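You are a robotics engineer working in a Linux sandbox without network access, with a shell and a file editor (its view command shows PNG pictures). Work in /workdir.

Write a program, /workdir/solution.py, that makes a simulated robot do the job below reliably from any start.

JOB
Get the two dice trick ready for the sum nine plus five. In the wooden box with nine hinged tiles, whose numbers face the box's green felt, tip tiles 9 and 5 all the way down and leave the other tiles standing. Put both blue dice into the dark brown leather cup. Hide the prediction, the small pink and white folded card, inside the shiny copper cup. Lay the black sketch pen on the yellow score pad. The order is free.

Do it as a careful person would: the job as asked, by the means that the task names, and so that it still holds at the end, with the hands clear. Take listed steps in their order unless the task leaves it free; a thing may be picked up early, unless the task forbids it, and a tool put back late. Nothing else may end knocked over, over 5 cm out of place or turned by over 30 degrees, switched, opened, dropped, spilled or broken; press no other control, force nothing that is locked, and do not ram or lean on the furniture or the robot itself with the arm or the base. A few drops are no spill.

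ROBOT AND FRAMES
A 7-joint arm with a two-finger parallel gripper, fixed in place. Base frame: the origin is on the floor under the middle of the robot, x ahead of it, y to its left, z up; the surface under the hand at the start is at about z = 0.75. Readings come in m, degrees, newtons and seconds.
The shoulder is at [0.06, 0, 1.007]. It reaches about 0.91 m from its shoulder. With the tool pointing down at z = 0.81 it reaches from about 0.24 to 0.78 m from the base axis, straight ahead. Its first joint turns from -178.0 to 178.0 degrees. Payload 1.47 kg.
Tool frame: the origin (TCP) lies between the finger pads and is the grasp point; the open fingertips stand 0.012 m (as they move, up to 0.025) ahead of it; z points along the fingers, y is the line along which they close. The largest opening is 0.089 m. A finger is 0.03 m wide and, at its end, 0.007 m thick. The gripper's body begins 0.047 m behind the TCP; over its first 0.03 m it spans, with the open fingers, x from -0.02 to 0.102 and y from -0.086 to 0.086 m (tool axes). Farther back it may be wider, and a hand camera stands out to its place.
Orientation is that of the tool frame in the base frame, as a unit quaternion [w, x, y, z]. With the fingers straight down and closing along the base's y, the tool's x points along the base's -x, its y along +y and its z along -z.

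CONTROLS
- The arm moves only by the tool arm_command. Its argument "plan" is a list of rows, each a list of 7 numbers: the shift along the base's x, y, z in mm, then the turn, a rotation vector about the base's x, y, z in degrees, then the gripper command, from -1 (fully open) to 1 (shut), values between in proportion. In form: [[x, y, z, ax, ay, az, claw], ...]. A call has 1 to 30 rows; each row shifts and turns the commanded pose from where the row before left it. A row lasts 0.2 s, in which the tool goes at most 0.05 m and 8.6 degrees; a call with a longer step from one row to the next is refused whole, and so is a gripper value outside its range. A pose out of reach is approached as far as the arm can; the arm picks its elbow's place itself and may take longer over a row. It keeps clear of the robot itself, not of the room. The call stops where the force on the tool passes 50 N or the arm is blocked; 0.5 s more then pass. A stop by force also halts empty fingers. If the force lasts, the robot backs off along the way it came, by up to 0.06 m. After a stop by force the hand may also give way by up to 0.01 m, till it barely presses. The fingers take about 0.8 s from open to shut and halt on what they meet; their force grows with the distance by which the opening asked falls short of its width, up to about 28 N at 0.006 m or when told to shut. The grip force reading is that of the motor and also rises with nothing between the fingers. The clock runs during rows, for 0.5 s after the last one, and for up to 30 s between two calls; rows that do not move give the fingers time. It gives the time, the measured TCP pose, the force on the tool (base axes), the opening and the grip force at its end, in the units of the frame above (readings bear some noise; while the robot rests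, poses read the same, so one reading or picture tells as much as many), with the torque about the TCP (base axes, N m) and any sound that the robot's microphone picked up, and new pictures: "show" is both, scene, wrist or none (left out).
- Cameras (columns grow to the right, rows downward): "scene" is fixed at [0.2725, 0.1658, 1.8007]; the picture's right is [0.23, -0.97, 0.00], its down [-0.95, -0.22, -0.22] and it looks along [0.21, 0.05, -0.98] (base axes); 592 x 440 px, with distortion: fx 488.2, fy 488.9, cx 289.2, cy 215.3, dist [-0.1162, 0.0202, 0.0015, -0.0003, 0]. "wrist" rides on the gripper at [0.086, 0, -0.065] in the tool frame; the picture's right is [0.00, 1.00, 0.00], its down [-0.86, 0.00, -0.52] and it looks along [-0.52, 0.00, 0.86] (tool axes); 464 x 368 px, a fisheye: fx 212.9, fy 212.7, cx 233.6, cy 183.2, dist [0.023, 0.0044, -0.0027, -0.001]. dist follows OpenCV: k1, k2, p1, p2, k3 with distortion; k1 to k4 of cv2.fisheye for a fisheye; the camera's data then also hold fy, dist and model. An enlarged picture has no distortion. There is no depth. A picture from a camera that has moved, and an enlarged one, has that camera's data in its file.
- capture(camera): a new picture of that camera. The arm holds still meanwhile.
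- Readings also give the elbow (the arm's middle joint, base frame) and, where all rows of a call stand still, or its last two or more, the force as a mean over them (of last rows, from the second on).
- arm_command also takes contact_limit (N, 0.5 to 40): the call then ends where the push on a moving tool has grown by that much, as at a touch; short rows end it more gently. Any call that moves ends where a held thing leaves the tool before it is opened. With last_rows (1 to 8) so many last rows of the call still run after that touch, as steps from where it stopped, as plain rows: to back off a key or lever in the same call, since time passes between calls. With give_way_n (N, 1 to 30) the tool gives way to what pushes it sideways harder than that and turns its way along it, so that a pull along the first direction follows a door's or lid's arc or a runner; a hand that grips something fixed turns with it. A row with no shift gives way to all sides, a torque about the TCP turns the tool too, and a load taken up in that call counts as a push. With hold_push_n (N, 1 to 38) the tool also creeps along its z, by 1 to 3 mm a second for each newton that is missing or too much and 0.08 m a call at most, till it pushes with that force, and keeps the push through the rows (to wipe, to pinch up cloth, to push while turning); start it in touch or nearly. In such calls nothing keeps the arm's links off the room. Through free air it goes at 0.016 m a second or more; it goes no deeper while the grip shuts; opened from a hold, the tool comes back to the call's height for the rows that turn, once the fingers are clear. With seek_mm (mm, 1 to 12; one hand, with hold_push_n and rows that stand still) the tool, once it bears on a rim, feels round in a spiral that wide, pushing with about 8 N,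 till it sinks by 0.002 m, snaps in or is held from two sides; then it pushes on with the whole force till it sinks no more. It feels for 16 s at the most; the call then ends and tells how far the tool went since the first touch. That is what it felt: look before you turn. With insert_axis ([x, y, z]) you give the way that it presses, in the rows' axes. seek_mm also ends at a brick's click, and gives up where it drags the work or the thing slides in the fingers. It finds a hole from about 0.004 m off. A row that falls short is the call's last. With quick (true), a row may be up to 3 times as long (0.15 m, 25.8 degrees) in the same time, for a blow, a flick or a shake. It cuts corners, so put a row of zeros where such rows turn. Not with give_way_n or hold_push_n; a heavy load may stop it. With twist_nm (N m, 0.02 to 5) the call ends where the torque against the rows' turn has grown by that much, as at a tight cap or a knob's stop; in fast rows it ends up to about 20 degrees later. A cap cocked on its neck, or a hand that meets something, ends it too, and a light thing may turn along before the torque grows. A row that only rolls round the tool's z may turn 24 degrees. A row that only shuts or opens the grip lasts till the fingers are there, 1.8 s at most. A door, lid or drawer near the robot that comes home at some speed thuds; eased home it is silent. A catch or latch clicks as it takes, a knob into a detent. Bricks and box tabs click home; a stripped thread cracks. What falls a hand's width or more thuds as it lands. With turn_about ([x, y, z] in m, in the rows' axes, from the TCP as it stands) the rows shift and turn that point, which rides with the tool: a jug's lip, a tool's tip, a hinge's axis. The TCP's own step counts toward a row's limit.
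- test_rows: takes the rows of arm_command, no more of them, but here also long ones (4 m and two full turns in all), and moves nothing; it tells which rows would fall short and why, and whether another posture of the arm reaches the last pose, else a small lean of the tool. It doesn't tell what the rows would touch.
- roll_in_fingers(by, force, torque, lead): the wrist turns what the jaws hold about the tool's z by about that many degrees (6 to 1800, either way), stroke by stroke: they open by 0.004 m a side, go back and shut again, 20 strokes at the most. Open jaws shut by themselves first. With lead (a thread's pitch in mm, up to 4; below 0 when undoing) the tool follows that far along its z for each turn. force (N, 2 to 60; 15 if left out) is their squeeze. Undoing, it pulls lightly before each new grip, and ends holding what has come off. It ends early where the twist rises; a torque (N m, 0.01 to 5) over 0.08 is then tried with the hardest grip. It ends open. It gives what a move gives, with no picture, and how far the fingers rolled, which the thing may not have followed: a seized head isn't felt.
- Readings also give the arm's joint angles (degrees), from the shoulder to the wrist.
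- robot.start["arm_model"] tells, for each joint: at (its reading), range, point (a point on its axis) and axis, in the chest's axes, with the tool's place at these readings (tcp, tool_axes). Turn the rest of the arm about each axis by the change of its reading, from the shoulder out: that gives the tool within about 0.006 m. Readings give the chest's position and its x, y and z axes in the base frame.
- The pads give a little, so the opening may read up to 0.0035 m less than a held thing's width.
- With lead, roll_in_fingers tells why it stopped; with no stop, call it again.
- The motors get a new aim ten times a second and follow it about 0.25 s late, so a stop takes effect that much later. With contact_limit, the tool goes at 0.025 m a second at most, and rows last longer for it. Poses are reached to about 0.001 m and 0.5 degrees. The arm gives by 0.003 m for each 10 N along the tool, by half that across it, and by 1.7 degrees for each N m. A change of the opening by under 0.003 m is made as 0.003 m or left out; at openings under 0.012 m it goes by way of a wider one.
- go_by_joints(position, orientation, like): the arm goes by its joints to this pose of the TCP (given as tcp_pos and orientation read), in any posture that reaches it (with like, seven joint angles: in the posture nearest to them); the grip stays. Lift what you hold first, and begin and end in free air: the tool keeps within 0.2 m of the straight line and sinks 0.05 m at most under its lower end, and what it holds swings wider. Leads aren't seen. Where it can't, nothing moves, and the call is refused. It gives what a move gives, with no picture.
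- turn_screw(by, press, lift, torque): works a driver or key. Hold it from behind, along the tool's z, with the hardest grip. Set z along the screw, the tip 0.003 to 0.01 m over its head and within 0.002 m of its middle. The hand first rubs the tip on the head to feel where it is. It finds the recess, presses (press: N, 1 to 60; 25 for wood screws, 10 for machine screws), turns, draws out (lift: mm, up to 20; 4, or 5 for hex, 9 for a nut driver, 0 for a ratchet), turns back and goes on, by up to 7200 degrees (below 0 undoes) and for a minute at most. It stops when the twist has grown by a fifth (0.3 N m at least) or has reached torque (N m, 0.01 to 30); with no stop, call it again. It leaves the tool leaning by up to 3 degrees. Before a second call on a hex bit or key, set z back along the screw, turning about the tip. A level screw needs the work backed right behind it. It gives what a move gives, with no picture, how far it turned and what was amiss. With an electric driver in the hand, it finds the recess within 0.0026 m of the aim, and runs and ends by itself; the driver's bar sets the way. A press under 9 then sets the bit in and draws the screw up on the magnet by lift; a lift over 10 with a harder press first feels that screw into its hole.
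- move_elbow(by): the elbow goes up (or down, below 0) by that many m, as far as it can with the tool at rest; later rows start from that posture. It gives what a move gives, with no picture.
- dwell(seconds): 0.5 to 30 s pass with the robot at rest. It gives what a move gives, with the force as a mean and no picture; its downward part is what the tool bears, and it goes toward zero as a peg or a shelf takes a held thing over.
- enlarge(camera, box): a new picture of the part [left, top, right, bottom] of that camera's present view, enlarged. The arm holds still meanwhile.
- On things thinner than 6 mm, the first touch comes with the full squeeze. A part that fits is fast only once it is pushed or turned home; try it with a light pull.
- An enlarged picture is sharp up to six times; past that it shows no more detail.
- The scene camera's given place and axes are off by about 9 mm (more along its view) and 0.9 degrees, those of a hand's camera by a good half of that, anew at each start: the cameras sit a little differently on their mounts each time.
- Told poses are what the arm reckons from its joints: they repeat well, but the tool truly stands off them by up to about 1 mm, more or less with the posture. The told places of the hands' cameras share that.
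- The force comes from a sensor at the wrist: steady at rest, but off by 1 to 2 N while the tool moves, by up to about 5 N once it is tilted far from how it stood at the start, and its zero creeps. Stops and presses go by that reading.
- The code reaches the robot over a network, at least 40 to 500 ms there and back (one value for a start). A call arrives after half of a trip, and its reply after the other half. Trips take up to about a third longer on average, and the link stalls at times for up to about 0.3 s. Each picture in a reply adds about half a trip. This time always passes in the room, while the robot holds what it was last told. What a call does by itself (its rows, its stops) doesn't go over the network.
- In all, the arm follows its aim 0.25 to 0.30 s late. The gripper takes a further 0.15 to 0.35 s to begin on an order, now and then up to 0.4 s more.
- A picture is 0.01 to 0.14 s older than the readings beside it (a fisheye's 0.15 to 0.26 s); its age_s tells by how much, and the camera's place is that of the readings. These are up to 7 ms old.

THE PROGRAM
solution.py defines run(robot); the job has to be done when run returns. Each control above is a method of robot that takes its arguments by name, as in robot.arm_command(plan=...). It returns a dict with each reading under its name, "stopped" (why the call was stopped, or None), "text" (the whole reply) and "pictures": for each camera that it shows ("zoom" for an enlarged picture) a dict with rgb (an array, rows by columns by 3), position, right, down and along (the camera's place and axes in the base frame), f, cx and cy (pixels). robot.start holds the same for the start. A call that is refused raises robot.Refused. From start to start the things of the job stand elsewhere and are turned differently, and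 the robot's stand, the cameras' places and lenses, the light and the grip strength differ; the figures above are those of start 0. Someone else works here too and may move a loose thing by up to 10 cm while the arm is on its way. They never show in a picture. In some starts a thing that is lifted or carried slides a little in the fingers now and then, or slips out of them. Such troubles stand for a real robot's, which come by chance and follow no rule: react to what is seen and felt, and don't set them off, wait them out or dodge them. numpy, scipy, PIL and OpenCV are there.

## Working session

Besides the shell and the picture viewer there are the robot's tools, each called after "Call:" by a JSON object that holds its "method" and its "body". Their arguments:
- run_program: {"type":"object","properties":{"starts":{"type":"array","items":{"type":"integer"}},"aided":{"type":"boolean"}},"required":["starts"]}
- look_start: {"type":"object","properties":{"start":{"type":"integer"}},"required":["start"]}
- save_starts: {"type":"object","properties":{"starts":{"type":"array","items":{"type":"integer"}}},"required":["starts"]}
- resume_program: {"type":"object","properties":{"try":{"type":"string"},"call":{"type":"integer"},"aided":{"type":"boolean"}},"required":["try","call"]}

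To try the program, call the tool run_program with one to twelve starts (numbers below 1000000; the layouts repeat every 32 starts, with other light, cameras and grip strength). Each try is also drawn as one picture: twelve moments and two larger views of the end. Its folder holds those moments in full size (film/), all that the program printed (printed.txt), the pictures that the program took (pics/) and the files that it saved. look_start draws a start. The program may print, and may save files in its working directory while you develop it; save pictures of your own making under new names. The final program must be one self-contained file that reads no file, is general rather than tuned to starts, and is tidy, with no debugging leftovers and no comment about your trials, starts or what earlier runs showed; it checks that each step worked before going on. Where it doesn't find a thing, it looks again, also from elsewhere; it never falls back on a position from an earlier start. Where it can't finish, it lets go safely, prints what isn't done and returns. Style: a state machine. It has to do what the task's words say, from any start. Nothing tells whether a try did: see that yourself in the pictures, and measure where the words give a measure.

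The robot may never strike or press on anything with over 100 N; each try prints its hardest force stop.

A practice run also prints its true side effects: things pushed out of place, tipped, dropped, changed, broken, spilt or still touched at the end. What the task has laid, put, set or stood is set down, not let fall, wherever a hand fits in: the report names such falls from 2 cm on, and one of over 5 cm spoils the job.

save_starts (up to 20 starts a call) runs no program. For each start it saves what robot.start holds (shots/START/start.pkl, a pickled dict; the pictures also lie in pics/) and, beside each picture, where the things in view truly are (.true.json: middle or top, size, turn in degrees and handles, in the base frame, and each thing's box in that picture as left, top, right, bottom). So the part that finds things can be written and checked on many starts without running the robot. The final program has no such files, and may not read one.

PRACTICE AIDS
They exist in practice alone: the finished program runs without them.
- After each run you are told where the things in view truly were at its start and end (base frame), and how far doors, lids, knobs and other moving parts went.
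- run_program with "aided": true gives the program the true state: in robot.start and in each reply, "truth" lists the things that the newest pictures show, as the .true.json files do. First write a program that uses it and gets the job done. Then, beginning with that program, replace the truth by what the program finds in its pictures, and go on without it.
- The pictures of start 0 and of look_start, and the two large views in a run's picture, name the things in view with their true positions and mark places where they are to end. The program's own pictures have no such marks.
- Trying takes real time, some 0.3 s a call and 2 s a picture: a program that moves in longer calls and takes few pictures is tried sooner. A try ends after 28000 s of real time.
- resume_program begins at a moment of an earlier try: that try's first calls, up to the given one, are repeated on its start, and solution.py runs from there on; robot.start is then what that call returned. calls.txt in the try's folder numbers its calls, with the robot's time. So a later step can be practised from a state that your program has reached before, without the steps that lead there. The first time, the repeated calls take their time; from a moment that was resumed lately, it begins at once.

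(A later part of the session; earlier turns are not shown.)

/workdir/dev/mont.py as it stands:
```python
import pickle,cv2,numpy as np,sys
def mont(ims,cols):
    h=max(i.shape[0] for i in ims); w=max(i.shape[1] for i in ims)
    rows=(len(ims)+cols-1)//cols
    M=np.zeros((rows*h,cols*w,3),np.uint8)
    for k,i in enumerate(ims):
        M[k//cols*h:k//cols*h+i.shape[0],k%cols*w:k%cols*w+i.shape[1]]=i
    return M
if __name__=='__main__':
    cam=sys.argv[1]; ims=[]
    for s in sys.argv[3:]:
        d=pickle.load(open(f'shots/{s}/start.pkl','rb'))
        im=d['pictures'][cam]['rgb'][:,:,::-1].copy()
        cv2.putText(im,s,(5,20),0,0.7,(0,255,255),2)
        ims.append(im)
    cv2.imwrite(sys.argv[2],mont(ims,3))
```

View /workdir/tmp/a.png

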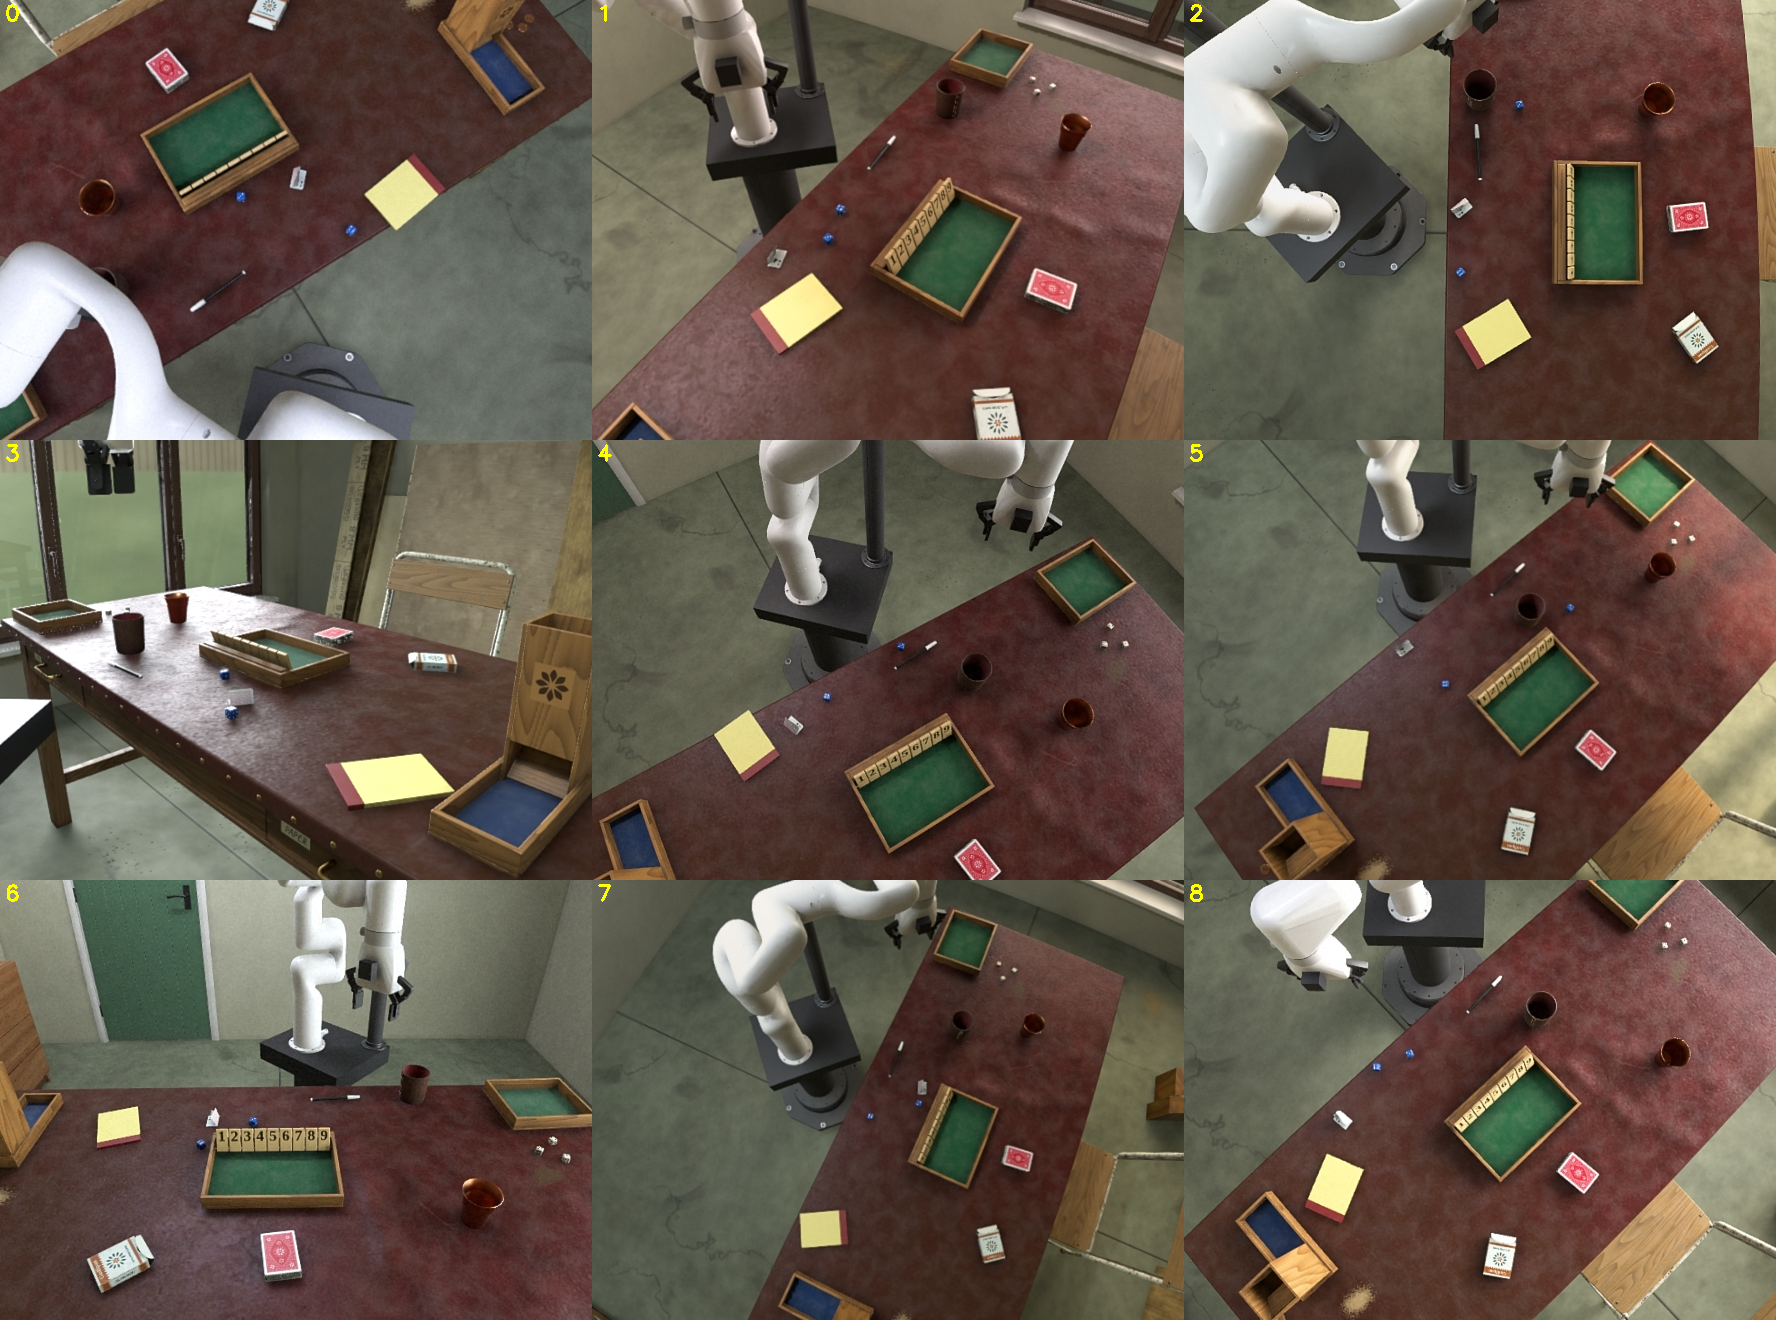

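View /workdir/tmp/b.png

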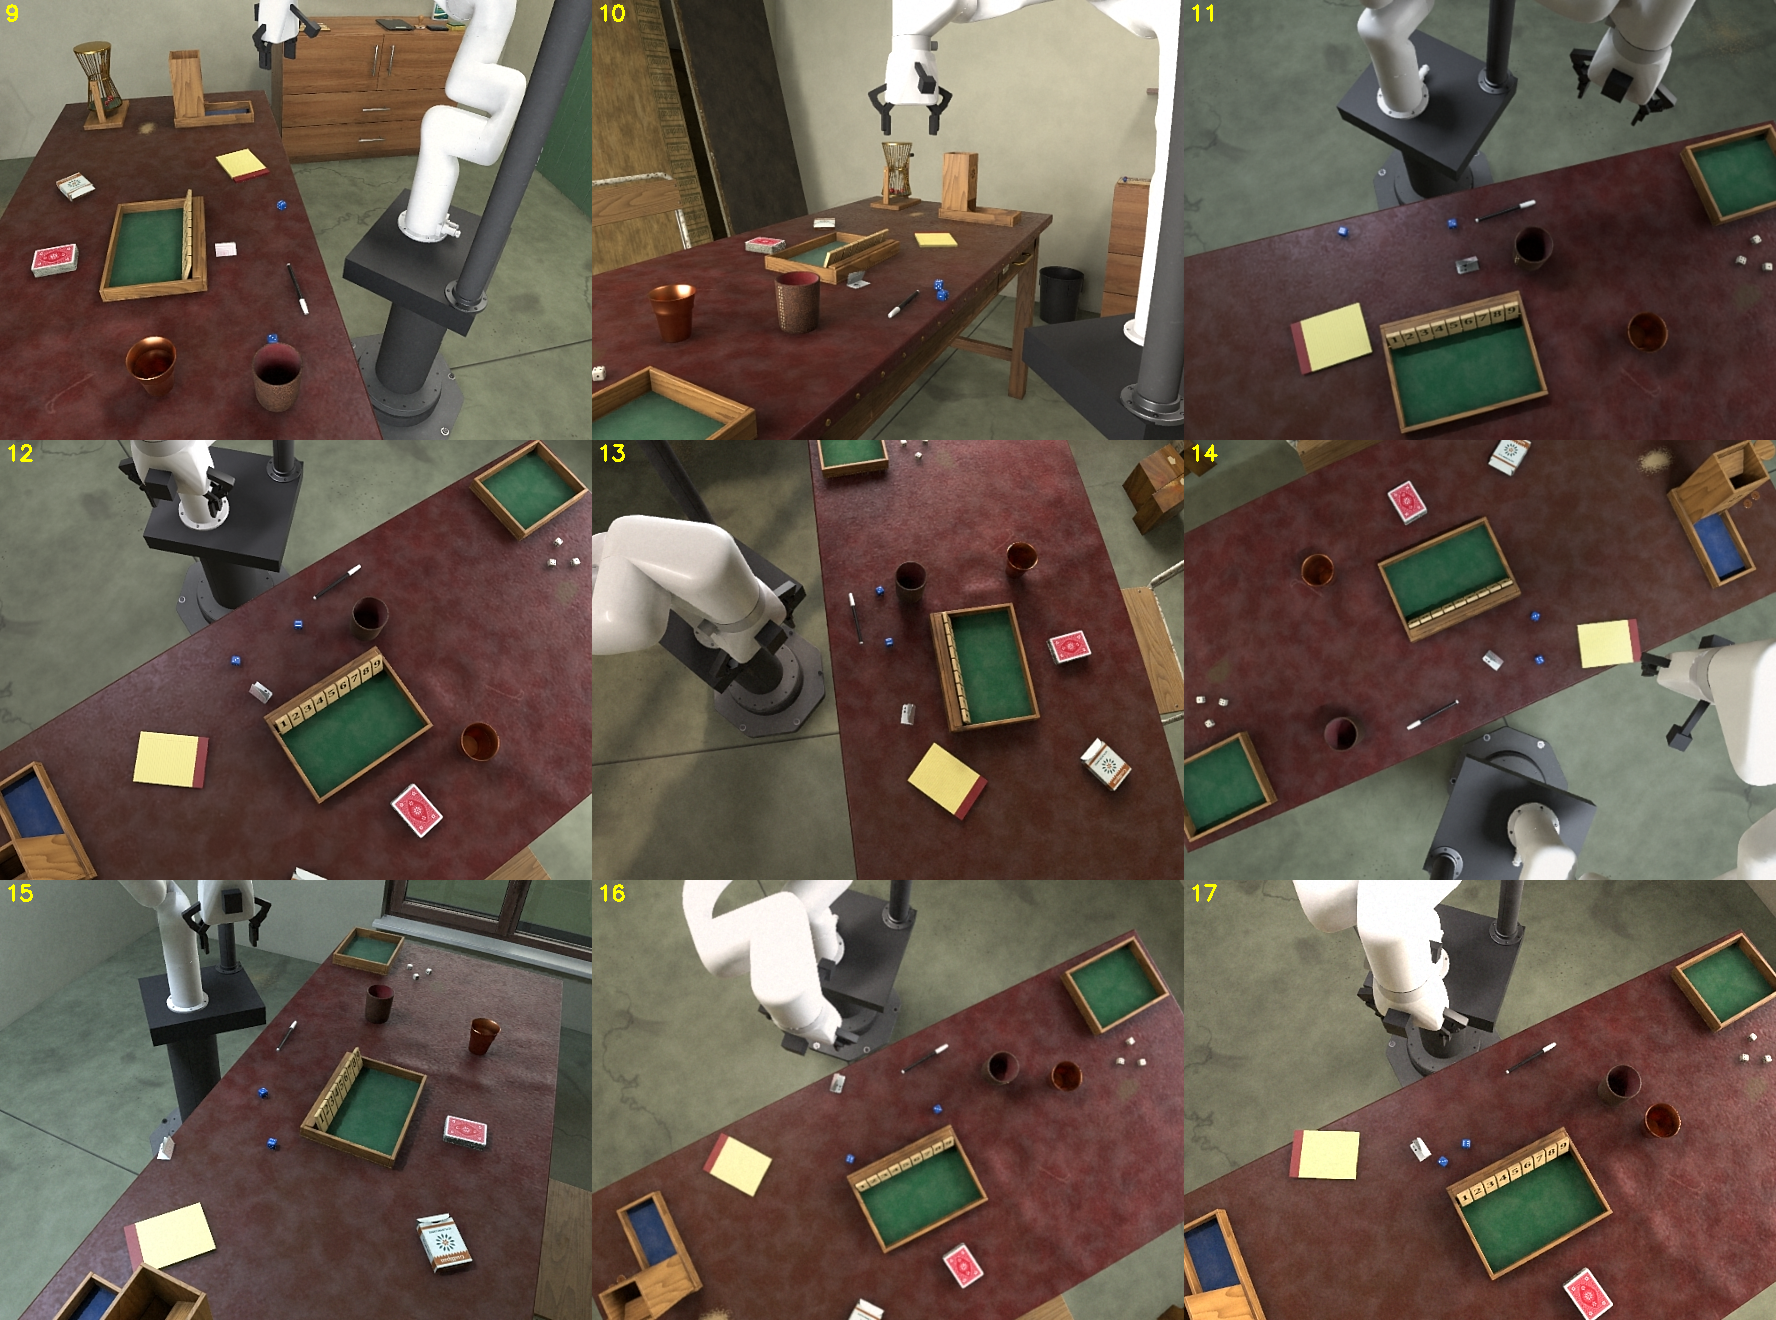

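Call:
{"method": "save_starts", "body": {"starts": [20,21,22,23,24,25,26,27,28,29,30,31]}}

```text
shots/20: start.pkl, pics/000_scene.true.json, pics/000_wrist.true.json
shots/21: start.pkl, pics/000_scene.true.json, pics/000_wrist.true.json
shots/22: start.pkl, pics/000_scene.true.json, pics/000_wrist.true.json
shots/23: start.pkl, pics/000_scene.true.json, pics/000_wrist.true.json
shots/24: start.pkl, pics/000_scene.true.json, pics/000_wrist.true.json
shots/25: start.pkl, pics/000_scene.true.json, pics/000_wrist.true.json
shots/26: start.pkl, pics/000_scene.true.json, pics/000_wrist.true.json
shots/27: start.pkl, pics/000_scene.true.json, pics/000_wrist.true.json
shots/28: start.pkl, pics/000_scene.true.json, pics/000_wrist.true.json
shots/29: start.pkl, pics/000_scene.true.json, pics/000_wrist.true.json
shots/30: start.pkl, pics/000_scene.true.json, pics/000_wrist.true.json
shots/31: start.pkl, pics/000_scene.true.json, pics/000_wrist.true.json
```

```bash
cd /workdir; python3 dev/mont.py wrist tmp/a.png 0 1 2 3 4 5 6 7 8 9 10 11; python3 dev/mont.py scene tmp/b.png 20 21 22 23 24 25 26 27 28 29 30 31
python3 - <<'E'
import pickle,json
for s in range(20,32):
    d=pickle.load(open(f'shots/{s}/start.pkl','rb'))
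    p=d['pictures']['scene'];w=d['pictures']['wrist']
    print(s,d['tcp_pos'],p['position'],d['joint angles'])
    T={}
    for c in ('scene','wrist'):
        for t in json.load(open(f'shots/{s}/pics/000_{c}.true.json'))['things']:
            T[t['name'],tuple(t['centre'])]=t
    print('   ',' | '.join(f"{k[0].split()[-2][:4]}{k[0].split()[-1][:4]} {t['centre'][:2]} {t.get('yaw','')}" for k,t in sorted(T.items()) if not('tile' in k[0] and k[0]!='number nine tile') and 'leaf' not in k[0] and 'cap' not in k[0]))
E
```

```text
20 [0.3801, 0.0968, 1.1506] [ 0.6329 -0.485   1.5568] [82.2, -39.3, -39.9, 109.4, -24.3, 101.5, -136.1]
    sketpen [0.34, 0.36] -40.0 | bluedie [0.243, 0.375] 157.0 | bluedie [0.464, 0.234] -107.0 | conjcup [0.347, 0.801] 123.0 | dicecup [0.285, 0.539] 124.0 | foldcard [0.524, 0.224] 26.0 | ninetile [0.526, 0.482]  | scorpad [0.792, 0.057] 23.0
21 [0.463, -0.0167, 1.1414] [0.7257 0.1032 1.883 ] [99.9, -53.5, -54.6, 97.4, -45.1, 112.6, -141.1]
    sketpen [0.411, 0.148] -40.0 | bluedie [0.605, 0.11] -29.0 | bluedie [0.701, 0.061] -89.0 | conjcup [0.543, 0.649] 9.0 | dicecup [0.455, 0.297] 133.0 | foldcard [0.6, -0.074] 122.0 | ninetile [0.597, 0.269]  | scorpad [0.8, -0.105] -141.0
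22 [0.3765, 0.097, 1.0838] [0.7126 0.2851 1.7672] [75.6, -41.7, -39.4, 123.2, -24.8, 91.0, -136.4]
    sketpen [0.234, 0.325] -40.0 | bluedie [0.206, 0.285] -130.0 | bluedie [0.284, 0.246] -97.0 | conjcup [0.404, 0.585] 133.0 | dicecup [0.256, 0.564] -11.0 | foldcard [0.334, 0.275] -134.0 | ninetile [0.42, 0.446]  | scorpad [0.71, 0.036] 38.0
23 [0.4089, 0.2173, 1.0541] [0.3364 0.3336 1.733 ] [54.3, -14.2, -19.8, 116.5, -4.9, 76.9, -143.8]
    sketpen [0.269, 0.431] -40.0 | bluedie [0.189, 0.57] 101.0 | bluedie [0.379, 0.561] 56.0 | conjcup [0.36, 0.76] -180.0 | dicecup [0.271, 0.588] -136.0 | foldcard [0.541, 0.354] 46.0 | ninetile [0.456, 0.552]  | scorpad [0.58, 0.206] -88.0
24 [0.3663, 0.283, 1.0823] [0.5031 0.4761 1.7703] [41.2, -12.0, 1.4, 110.7, 0.3, 81.2, -137.5]
    sketpen [0.269, 0.36] -40.0 | bluedie [0.355, 0.276] 62.0 | bluedie [0.476, 0.199] -125.0 | conjcup [0.412, 0.616] 96.0 | dicecup [0.235, 0.664] -70.0 | foldcard [0.378, 0.387] 69.0 | ninetile [0.456, 0.482]  | scorpad [0.605, 0.103] -97.0
25 [0.3917, 0.0014, 1.0854] [0.4438 0.2424 1.8927] [81.7, -56.9, -46.3, 120.6, -38.4, 102.8, -137.9]
    sketpen [0.305, 0.324] -40.0 | bluedie [0.343, 0.419] 130.0 | bluedie [0.548, 0.257] -39.0 | conjcup [0.429, 0.793] -155.0 | dicecup [0.162, 0.556] 33.0 | foldcard [0.494, 0.317] -145.0 | ninetile [0.491, 0.446]  | scorpad [0.74, -0.087] 122.0
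26 [0.4536, 0.2559, 1.115] [0.4903 0.5337 1.8424] [31.9, -1.0, 1.0, 93.8, 0.1, 87.2, -147.1]
    sketpen [0.234, 0.395] -40.0 | bluedie [0.356, 0.243] 104.0 | bluedie [0.413, 0.379] -144.0 | conjcup [0.212, 0.72] 71.0 | dicecup [0.095, 0.64] -99.0 | foldcard [0.235, 0.318] 140.0 | ninetile [0.42, 0.517]  | scorpad [0.665, 0.104] 52.0
27 [0.3874, 0.1741, 1.0764] [0.8823 0.8699 1.4664] [65.3, -24.8, -29.5, 119.5, -12.1, 82.6, -140.5]
    sketpen [0.304, 0.325] -40.0 | bluedie [0.258, 0.295] 93.0 | bluedie [0.379, 0.207] -91.0 | conjcup [0.464, 0.685] 4.0 | dicecup [0.399, 0.4] 120.0 | foldcard [0.596, 0.018] -97.0 | ninetile [0.491, 0.446]  | scorpad [0.843, 0.053] -79.0
28 [0.163, 0.4188, 1.137] [0.5856 0.1333 1.7723] [74.3, -7.6, 1.7, 97.3, 0.2, 90.3, -104.1]
    sketpen [0.234, 0.325] -40.0 | bluedie [0.413, 0.146] 69.0 | bluedie [0.638, 0.188] -92.0 | conjcup [0.417, 0.71] 122.0 | dicecup [0.136, 0.466] -149.0 | foldcard [0.322, 0.249] 93.0 | ninetile [0.42, 0.446]  | scorpad [0.51, 0.048] -52.0
29 [0.3774, 0.0092, 1.149] [0.4204 0.2526 1.9285] [76.6, -48.1, -40.3, 111.1, -30.2, 106.8, -142.5]
    sketpen [0.34, 0.219] -40.0 | bluedie [0.543, 0.197] 43.0 | bluedie [0.576, 0.032] -2.0 | conjcup [0.446, 0.691] 135.0 | dicecup [0.423, 0.421] 122.0 | foldcard [0.496, 0.081] -35.0 | ninetile [0.527, 0.34]  | scorpad [0.849, -0.094] 121.0
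30 [0.2025, 0.451, 1.0535] [0.4826 0.2241 1.7867] [71.5, -1.3, 1.0, 104.1, 0.0, 77.2, -107.5]
    sketpen [0.305, 0.324] -40.0 | bluedie [0.286, 0.413] 108.0 | bluedie [0.428, 0.299] -66.0 | conjcup [0.25, 0.689] -113.0 | dicecup [0.164, 0.523] -50.0 | foldcard [0.582, 0.004] -8.0 | ninetile [0.491, 0.446]  | scorpad [0.549, 0.146] -49.0
31 [0.176, 0.4394, 1.0852] [ 0.417  -0.0114  1.783 ] [74.1, -4.7, 1.0, 102.7, 0.1, 82.0, -104.8]
    sketpen [0.304, 0.395] -40.0 | bluedie [0.52, 0.199] -173.0 | bluedie [0.555, 0.12] -89.0 | conjcup [0.304, 0.79] -74.0 | dicecup [0.342, 0.545] -1.0 | foldcard [0.538, 0.294] 166.0 | ninetile [0.491, 0.517]  | scorpad [0.747, 0.136] 148.0
```

View /workdir/tmp/a.png

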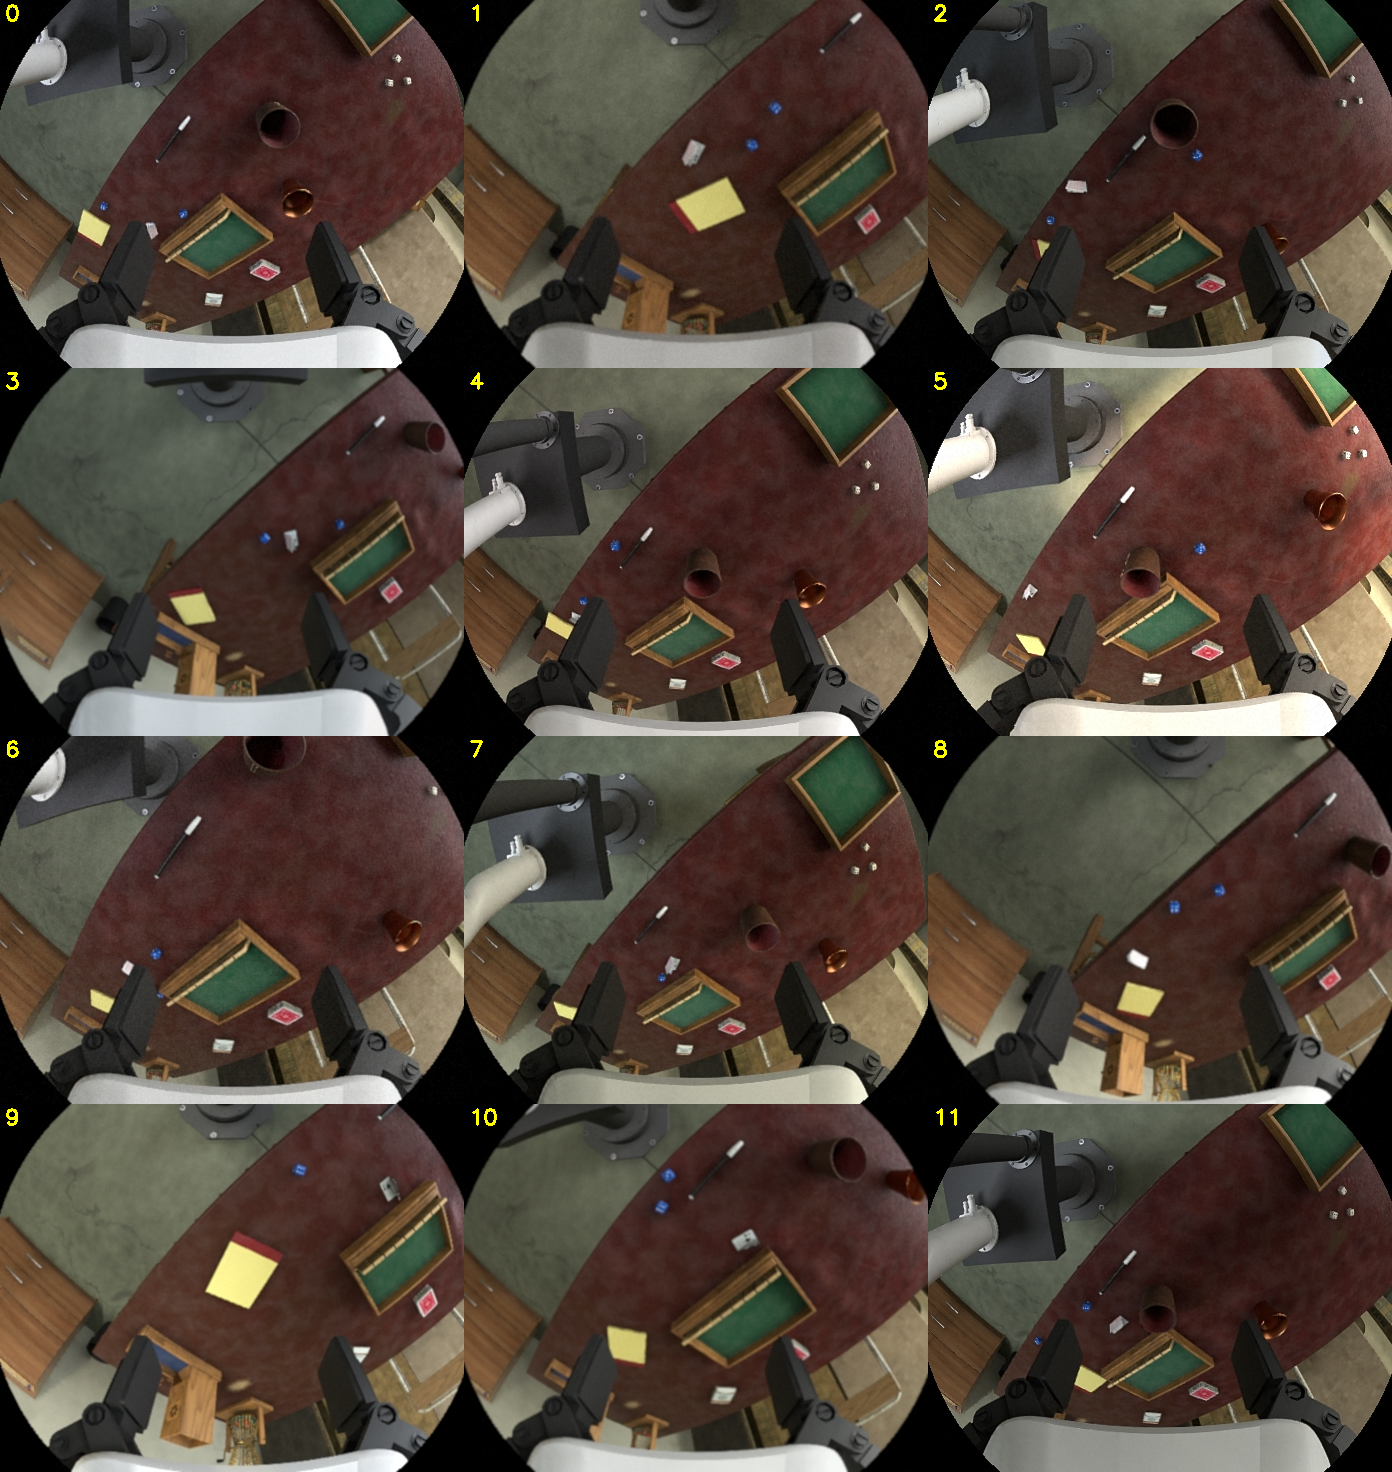

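View /workdir/tmp/b.png

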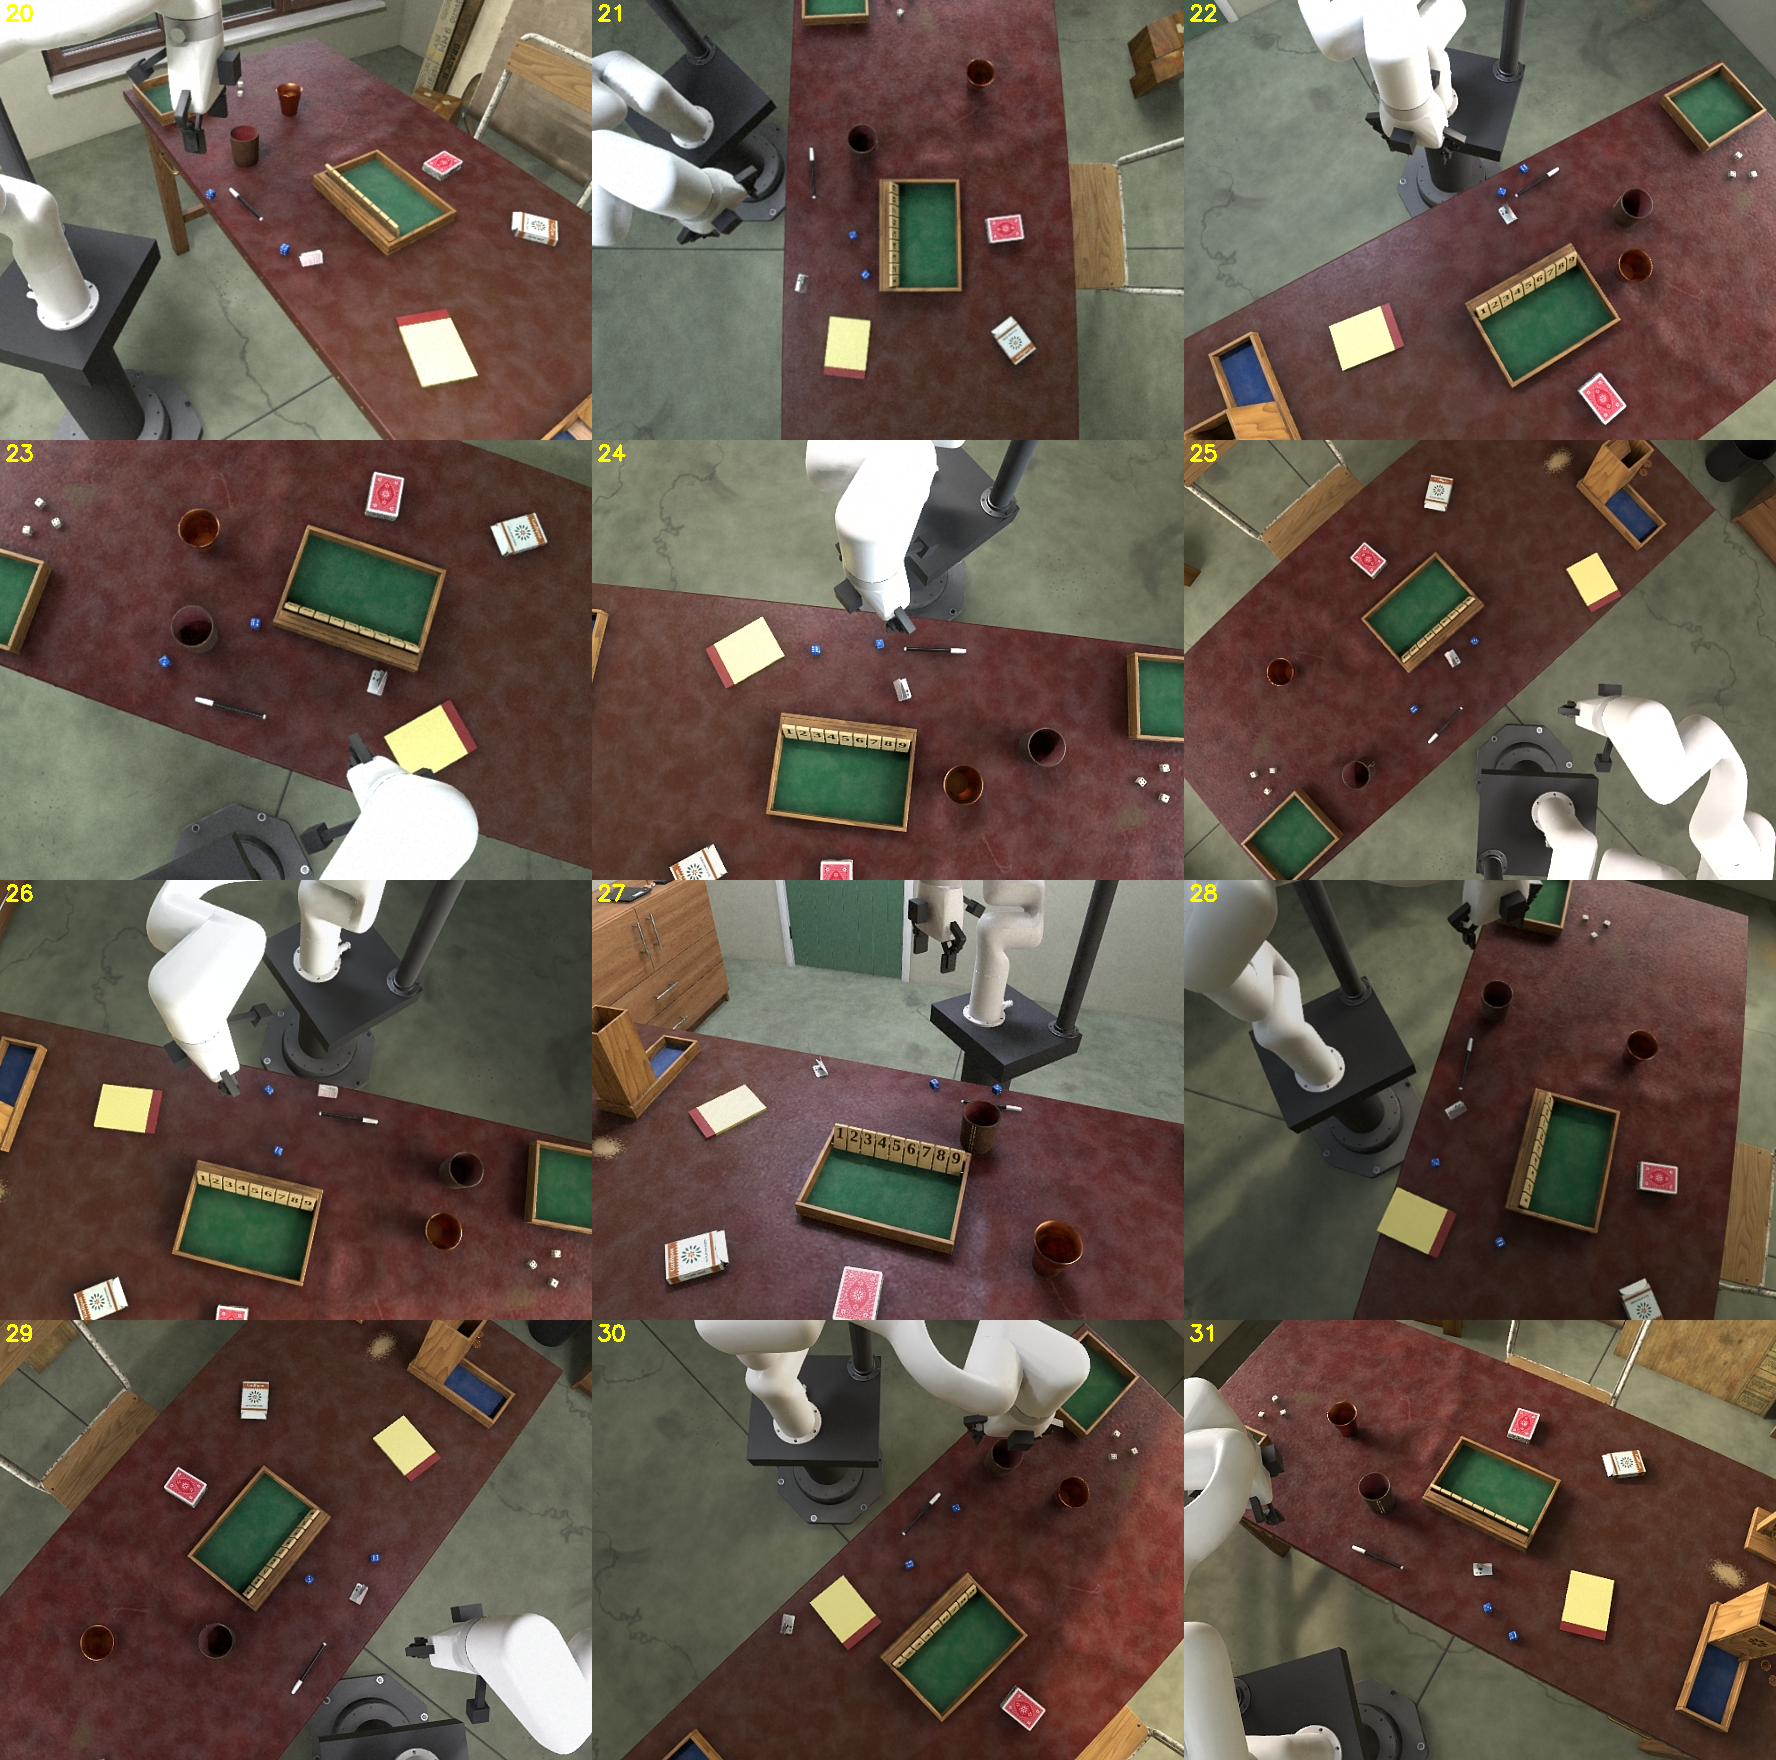

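```bash
cd /workdir; cat > dev/lib0.py <<'E'
import numpy as np, cv2, pickle
from scipy.spatial.transform import Rotation as Rot
def unit(v):
    v=np.asarray(v,float); return v/np.linalg.norm(v)
def down(psi, lean=0.0, toward=0.0):
    p=np.radians(psi); t=np.radians(toward)
    R=np.array([[np.cos(p),np.sin(p),0],[np.sin(p),-np.cos(p),0],[0,0,-1.]])
    return Rot.from_rotvec(np.radians(lean)*np.array([np.sin(t),-np.cos(t),0])).as_matrix()@R
def quat(R):
    x,y,z,w=Rot.from_matrix(R).as_quat(); return [w,x,y,z]
def az(p): return np.degrees(np.arctan2(p[1],p[0]-0.06))
class Arm:
    def __init__(s,robot):
        s.r=robot; s.grip=-1.0; s.T={}; s.n=0; s.note(robot.start)
    def note(s,r):
        s.last=r
        if 'tcp_pos' in r:
            s.p=np.array(r['tcp_pos']); w,x,y,z=r['orientation']; s.R=Rot.from_quat([x,y,z,w]).as_matrix()
        return r
    def rows(s,p,R,step=0.04,turn=8.0):
        d=np.asarray(p)-s.p; v=np.degrees(Rot.from_matrix(R@s.R.T).as_rotvec())
        n=max(1,int(np.ceil(max(np.linalg.norm(d)/step,np.linalg.norm(v)/turn))))
        return [[*(1000*d/n),*(v/n),s.grip]]*n
    def move(s,p,R=None,step=0.04,**k):
        R=s.R if R is None else R
        rows=s.rows(p,R,step)
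        for i in range(0,len(rows),30):
            r=s.note(s.r.arm_command(plan=[[float(x) for x in q] for q in rows[i:i+30]],**k))
            if r['stopped']: print('STOP',r['stopped']); break
        print('move',np.round(p,4),'->',s.p,'err',np.round(1000*(s.p-p),1),round(np.degrees(Rot.from_matrix(R@s.R.T).magnitude()),2),r['joint angles'],r['force'],'t',r['t'])
        return r
    def jaw(s,w):
        s.grip=float(np.clip(1-2*w/0.089,-1,1))
        r=s.note(s.r.arm_command(plan=[[0,0,0,0,0,0,s.grip]]))
        print('jaw',w,r['opening'],r['finger_force'],r['force'],r['stopped']); return r
    def snap(s,name,cam='wrist',box=None):
        r=s.r.capture(camera=cam) if box is None else s.r.enlarge(camera=cam,box=[int(b) for b in box])
        pic=r['pictures'][cam if box is None else 'zoom']
        pickle.dump(dict(pic=pic,p=s.p,R=s.R,truth=r.get('truth')),open(f'{name}.pkl','wb'))
        return pic
def truth(r):
    t=r['truth']
    return t
E
cat dev/lib0.py > solution.py; cat >> solution.py <<'E'
def run(robot):
    a=Arm(robot)
    print(robot.start['truth'])
    r=a.note(robot.go_by_joints(position=[0.40,0.33,1.08],orientation=quat(down(45)),like=[45,0,0,90,0,90,0]))
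    print(r['text'])
    a.snap('s0'); 
    a.snap('s0z',box=[116,92,348,276])
    print(a.last.keys())
    # card of start 6
    for name,c,psi,h in (('card',(0.564,0.126),45,0.84),('card',(0.564,0.126),-45,0.84),('box',(0.55,0.42),45,0.92),('cup',(0.11,0.444),80,0.92),('pen',(0.269,0.289),50,0.86)):
        a.move([a.p[0],a.p[1],0.98])
        a.move([*c,0.98],down(psi))
        a.move([*c,h])
        a.snap(f'{name}{psi}')
        a.snap(f'{name}{psi}z',box=[156,80,311,203])
    a.move([0.35,0.25,0.95],down(45))
    a.jaw(0.018)
    p=a.snap('scene',cam='scene')
    a.snap('grip',cam='scene',box=[270,100,430,230])
    print(robot.test_rows(plan=[[57,517,-100,0,0,0,-1]])['text'])
    print(robot.test_rows(plan=[[57,517,-100,0,0,0,-1]]))
E
```

```text
(no output)
```

Call:
{"method": "run_program", "body": {"starts": [6], "aided": true}}

```text
start 6: the program ran to its end; ended at 35 s after 34 calls; force stops 0; side effects: none; picture: runs/004_start6/film.png
truly, at the start (base frame, m): number nine tile middle [0.456, 0.411, 0.789], turned to -0.0 degrees (shut 0.0, open 118.0); number five tile middle [0.539, 0.327, 0.789], turned to -0.0 degrees (shut 0.0, open 118.0); blue die middle [0.501, 0.213, 0.759], turned -152.0 degrees; dice cup middle [0.11, 0.444, 0.794], turned 53.0 degrees; blue die middle [0.649, 0.191, 0.759], turned 1.0 degrees; folded card middle [0.564, 0.126, 0.75], turned -135.0 degrees; conjuring cup middle [0.407, 0.767, 0.79], turned 69.0 degrees; black sketch pen middle [0.269, 0.289, 0.755], turned -40.0 degrees; score pad middle [0.755, -0.025, 0.754], turned -27.0 degrees; pen cap middle [0.225, 0.326, 0.755], turned -40.0 degrees; number eight tile middle [0.477, 0.39, 0.789], turned to -0.0 degrees (shut 0.0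, open 118.0); number seven tile middle [0.498, 0.369, 0.789], turned to -0.0 degrees (shut 0.0, open 118.0); number six tile middle [0.518, 0.348, 0.789], turned to -0.0 degrees (shut 0.0, open 118.0); number four tile middle [0.56, 0.307, 0.789], turned to -0.0 degrees (shut 0.0, open 118.0); number three tile middle [0.581, 0.286, 0.789], turned to -0.0 degrees (shut 0.0, open 118.0); number tile box middle [0.587, 0.375, 0.768], turned 135.0 degrees
truly, at the end (base frame, m): number nine tile middle [0.456, 0.411, 0.789], turned to -0.0 degrees (shut 0.0, open 118.0); number five tile middle [0.539, 0.327, 0.789], turned to -0.0 degrees (shut 0.0, open 118.0); blue die middle [0.501, 0.213, 0.759], turned -152.0 degrees; dice cup middle [0.11, 0.444, 0.794], turned 53.0 degrees; blue die middle [0.649, 0.191, 0.759], turned 1.0 degrees; folded card middle [0.564, 0.126, 0.75], turned -135.0 degrees; conjuring cup middle [0.407, 0.767, 0.79], turned 69.0 degrees; black sketch pen middle [0.269, 0.289, 0.755], turned -40.0 degrees; score pad middle [0.755, -0.025, 0.754], turned -27.0 degrees; pen cap middle [0.225, 0.326, 0.755], turned -40.0 degrees; number eight tile middle [0.477, 0.39, 0.789], turned to -0.0 degrees (shut 0.0, open 118.0); number seven tile middle [0.498, 0.369, 0.789], turned to -0.0 degrees (shut 0.0, open 118.0); number six tile middle [0.518, 0.348, 0.789], turned to -0.0 degrees (shut 0.0, open 118.0); number four tile middle [0.56, 0.307, 0.789], turned to -0.0 degrees (shut 0.0, open 118.0); number three tile middle [0.581, 0.286, 0.789], turned to -0.0 degrees (shut 0.0, open 118.0); number two tile middle [0.602, 0.265, 0.789], turned to -0.0 degrees (shut 0.0, open 118.0)
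truly, parts that move: number nine tile turns from 0 (shut) to 118 (open) degrees: -0 at the start, -0 to -0 on the way, -0 at the end; number five tile turns from 0 (shut) to 118 (open) degrees: -0 at the start, -0 to -0 on the way, -0 at the end; number eight tile turns from 0 (shut) to 118 (open) degrees: -0 at the start, -0 to -0 on the way, -0 at the end; number seven tile turns from 0 (shut) to 118 (open) degrees: -0 at the start, -0 to -0 on the way, -0 at the end; number six tile turns from 0 (shut) to 118 (open) degrees: -0 at the start, -0 to -0 on the way, -0 at the end; number four tile turns from 0 (shut) to 118 (open) degrees: -0 at the start, -0 to -0 on the way, -0 at the end; number three tile turns from 0 (shut) to 118 (open) degrees: -0 at the start, -0 to -0 on the way, -0 at the end; number two tile turns from 0 (shut) to 118 (open) degrees: -0 at the start, -0 to -0 on the way, -0 at the end
33, 0.769], 'now': -0.0, 'shut_open': [0.0, 118.0]}, {'name': 'blue die', 'centre': [0.501, 0.213, 0.759], 'size': [0.018, 0.018, 0.018], 'yaw': -152.0, 'tilt': 0, 'foot_top_z': [0.75, 0.768]}, {'name': 'dice cup', 'centre': [0.11, 0.444, 0.794], 'size': [0.078, 0.076, 0.088], 'yaw': 53.0, 'tilt': 0, 'foot_top_z': [0.75, 0.838]}, {'name': 'blue die', 'centre': [0.649, 0.191, 0.759], 'size': [0.018, 0.018, 0.018], 'yaw': 1.0, 'tilt': 0, 'foot_top_z': [0.75, 0.768]}, {'name': 'folded card', 'centre': [0.564, 0.126, 0.75], 'size': [0.044, 0.029, 0.001], 'yaw': -135.0, 'tilt': 0, 'foot_top_z': [0.75, 0.751]}, {'name': 'conjuring cup', 'centre': [0.407, 0.767, 0.79], 'size': [0.078, 0.076, 0.081], 'yaw': 69.0, 'tilt': 0, 'foot_top_z': [0.75, 0.831]}, {'name': 'black sketch pen', 'centre': [0.269, 0.289, 0.755], 'size': [0.008, 0.008, 0.128], 'yaw': -40.0, 'tilt': 90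, 'foot_top_z': [0.75, 0.759]}, {'name': 'score pad', 'centre': [0.755, -0.025, 0.754], 'size': [0.105, 0.148, 0.008], 'yaw': -27.0, 'tilt': 0, 'foot_top_z': [0.75, 0.758]}, {'name': 'pen cap', 'centre': [0.225, 0.326, 0.755], 'size': [0.01, 0.01, 0.034], 'yaw': -40.0, 'tilt': 90, 'foot_top_z': [0.75, 0.76]}, {'name': 'number eight tile', 'centre': [0.477, 0.39, 0.789], 'handles': [[0.472, 0.385, 0.809]], 'moves': 'turns', 'axis': [-0.71, 0.71, 0.0], 'pivot': [0.482, 0.395, 0.769], 'now': -0.0, 'shut_open': [0.0, 118.0]}, {'name': 'number seven tile', 'centre': [0.498, 0.369, 0.789], 'handles': [[0.493, 0.364, 0.809]], 'moves': 'turns', 'axis': [-0.71, 0.71, 0.0], 'pivot': [0.503, 0.374, 0.769], 'now': -0.0, 'shut_open': [0.0, 118.0]}, {'name': 'number six tile', 'centre': [0.518, 0.348, 0.789], 'handles': [[0.514, 0.344, 0.809]], 'moves': 'turns', 'axis': [-0.71, 0.71, 0.0], 'pivot': [0.523, 0.353, 0.769], 'now': -0.0, 'shut_open': [0.0, 118.0]}, {'name': 'number four tile', 'centre': [0.56, 0.307, 0.789], 'handles': [[0.555, 0.302, 0.809]], 'moves': 'turns', 'axis': [-0.71, 0.71, 0.0], 'pivot': [0.565, 0.312, 0.769], 'now': -0.0, 'shut_open': [0.0, 118.0]}, {'name': 'number three tile', 'centre': [0.581, 0.286, 0.789], 'handles': [[0.576, 0.281, 0.809]], 'moves': 'turns', 'axis': [-0.71, 0.71, 0.0], 'pivot': [0.586, 0.291, 0.769], 'now': -0.0, 'shut_open': [0.0, 118.0]}, {'name': 'number two tile', 'centre': [0.602, 0.265, 0.789], 'handles': [[0.597, 0.26, 0.809]], 'moves': 'turns', 'axis': [-0.71, 0.71, 0.0], 'pivot': [0.607, 0.27, 0.769], 'now': -0.0, 'shut_open': [0.0, 118.0]}], 'pictures': {}}
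```

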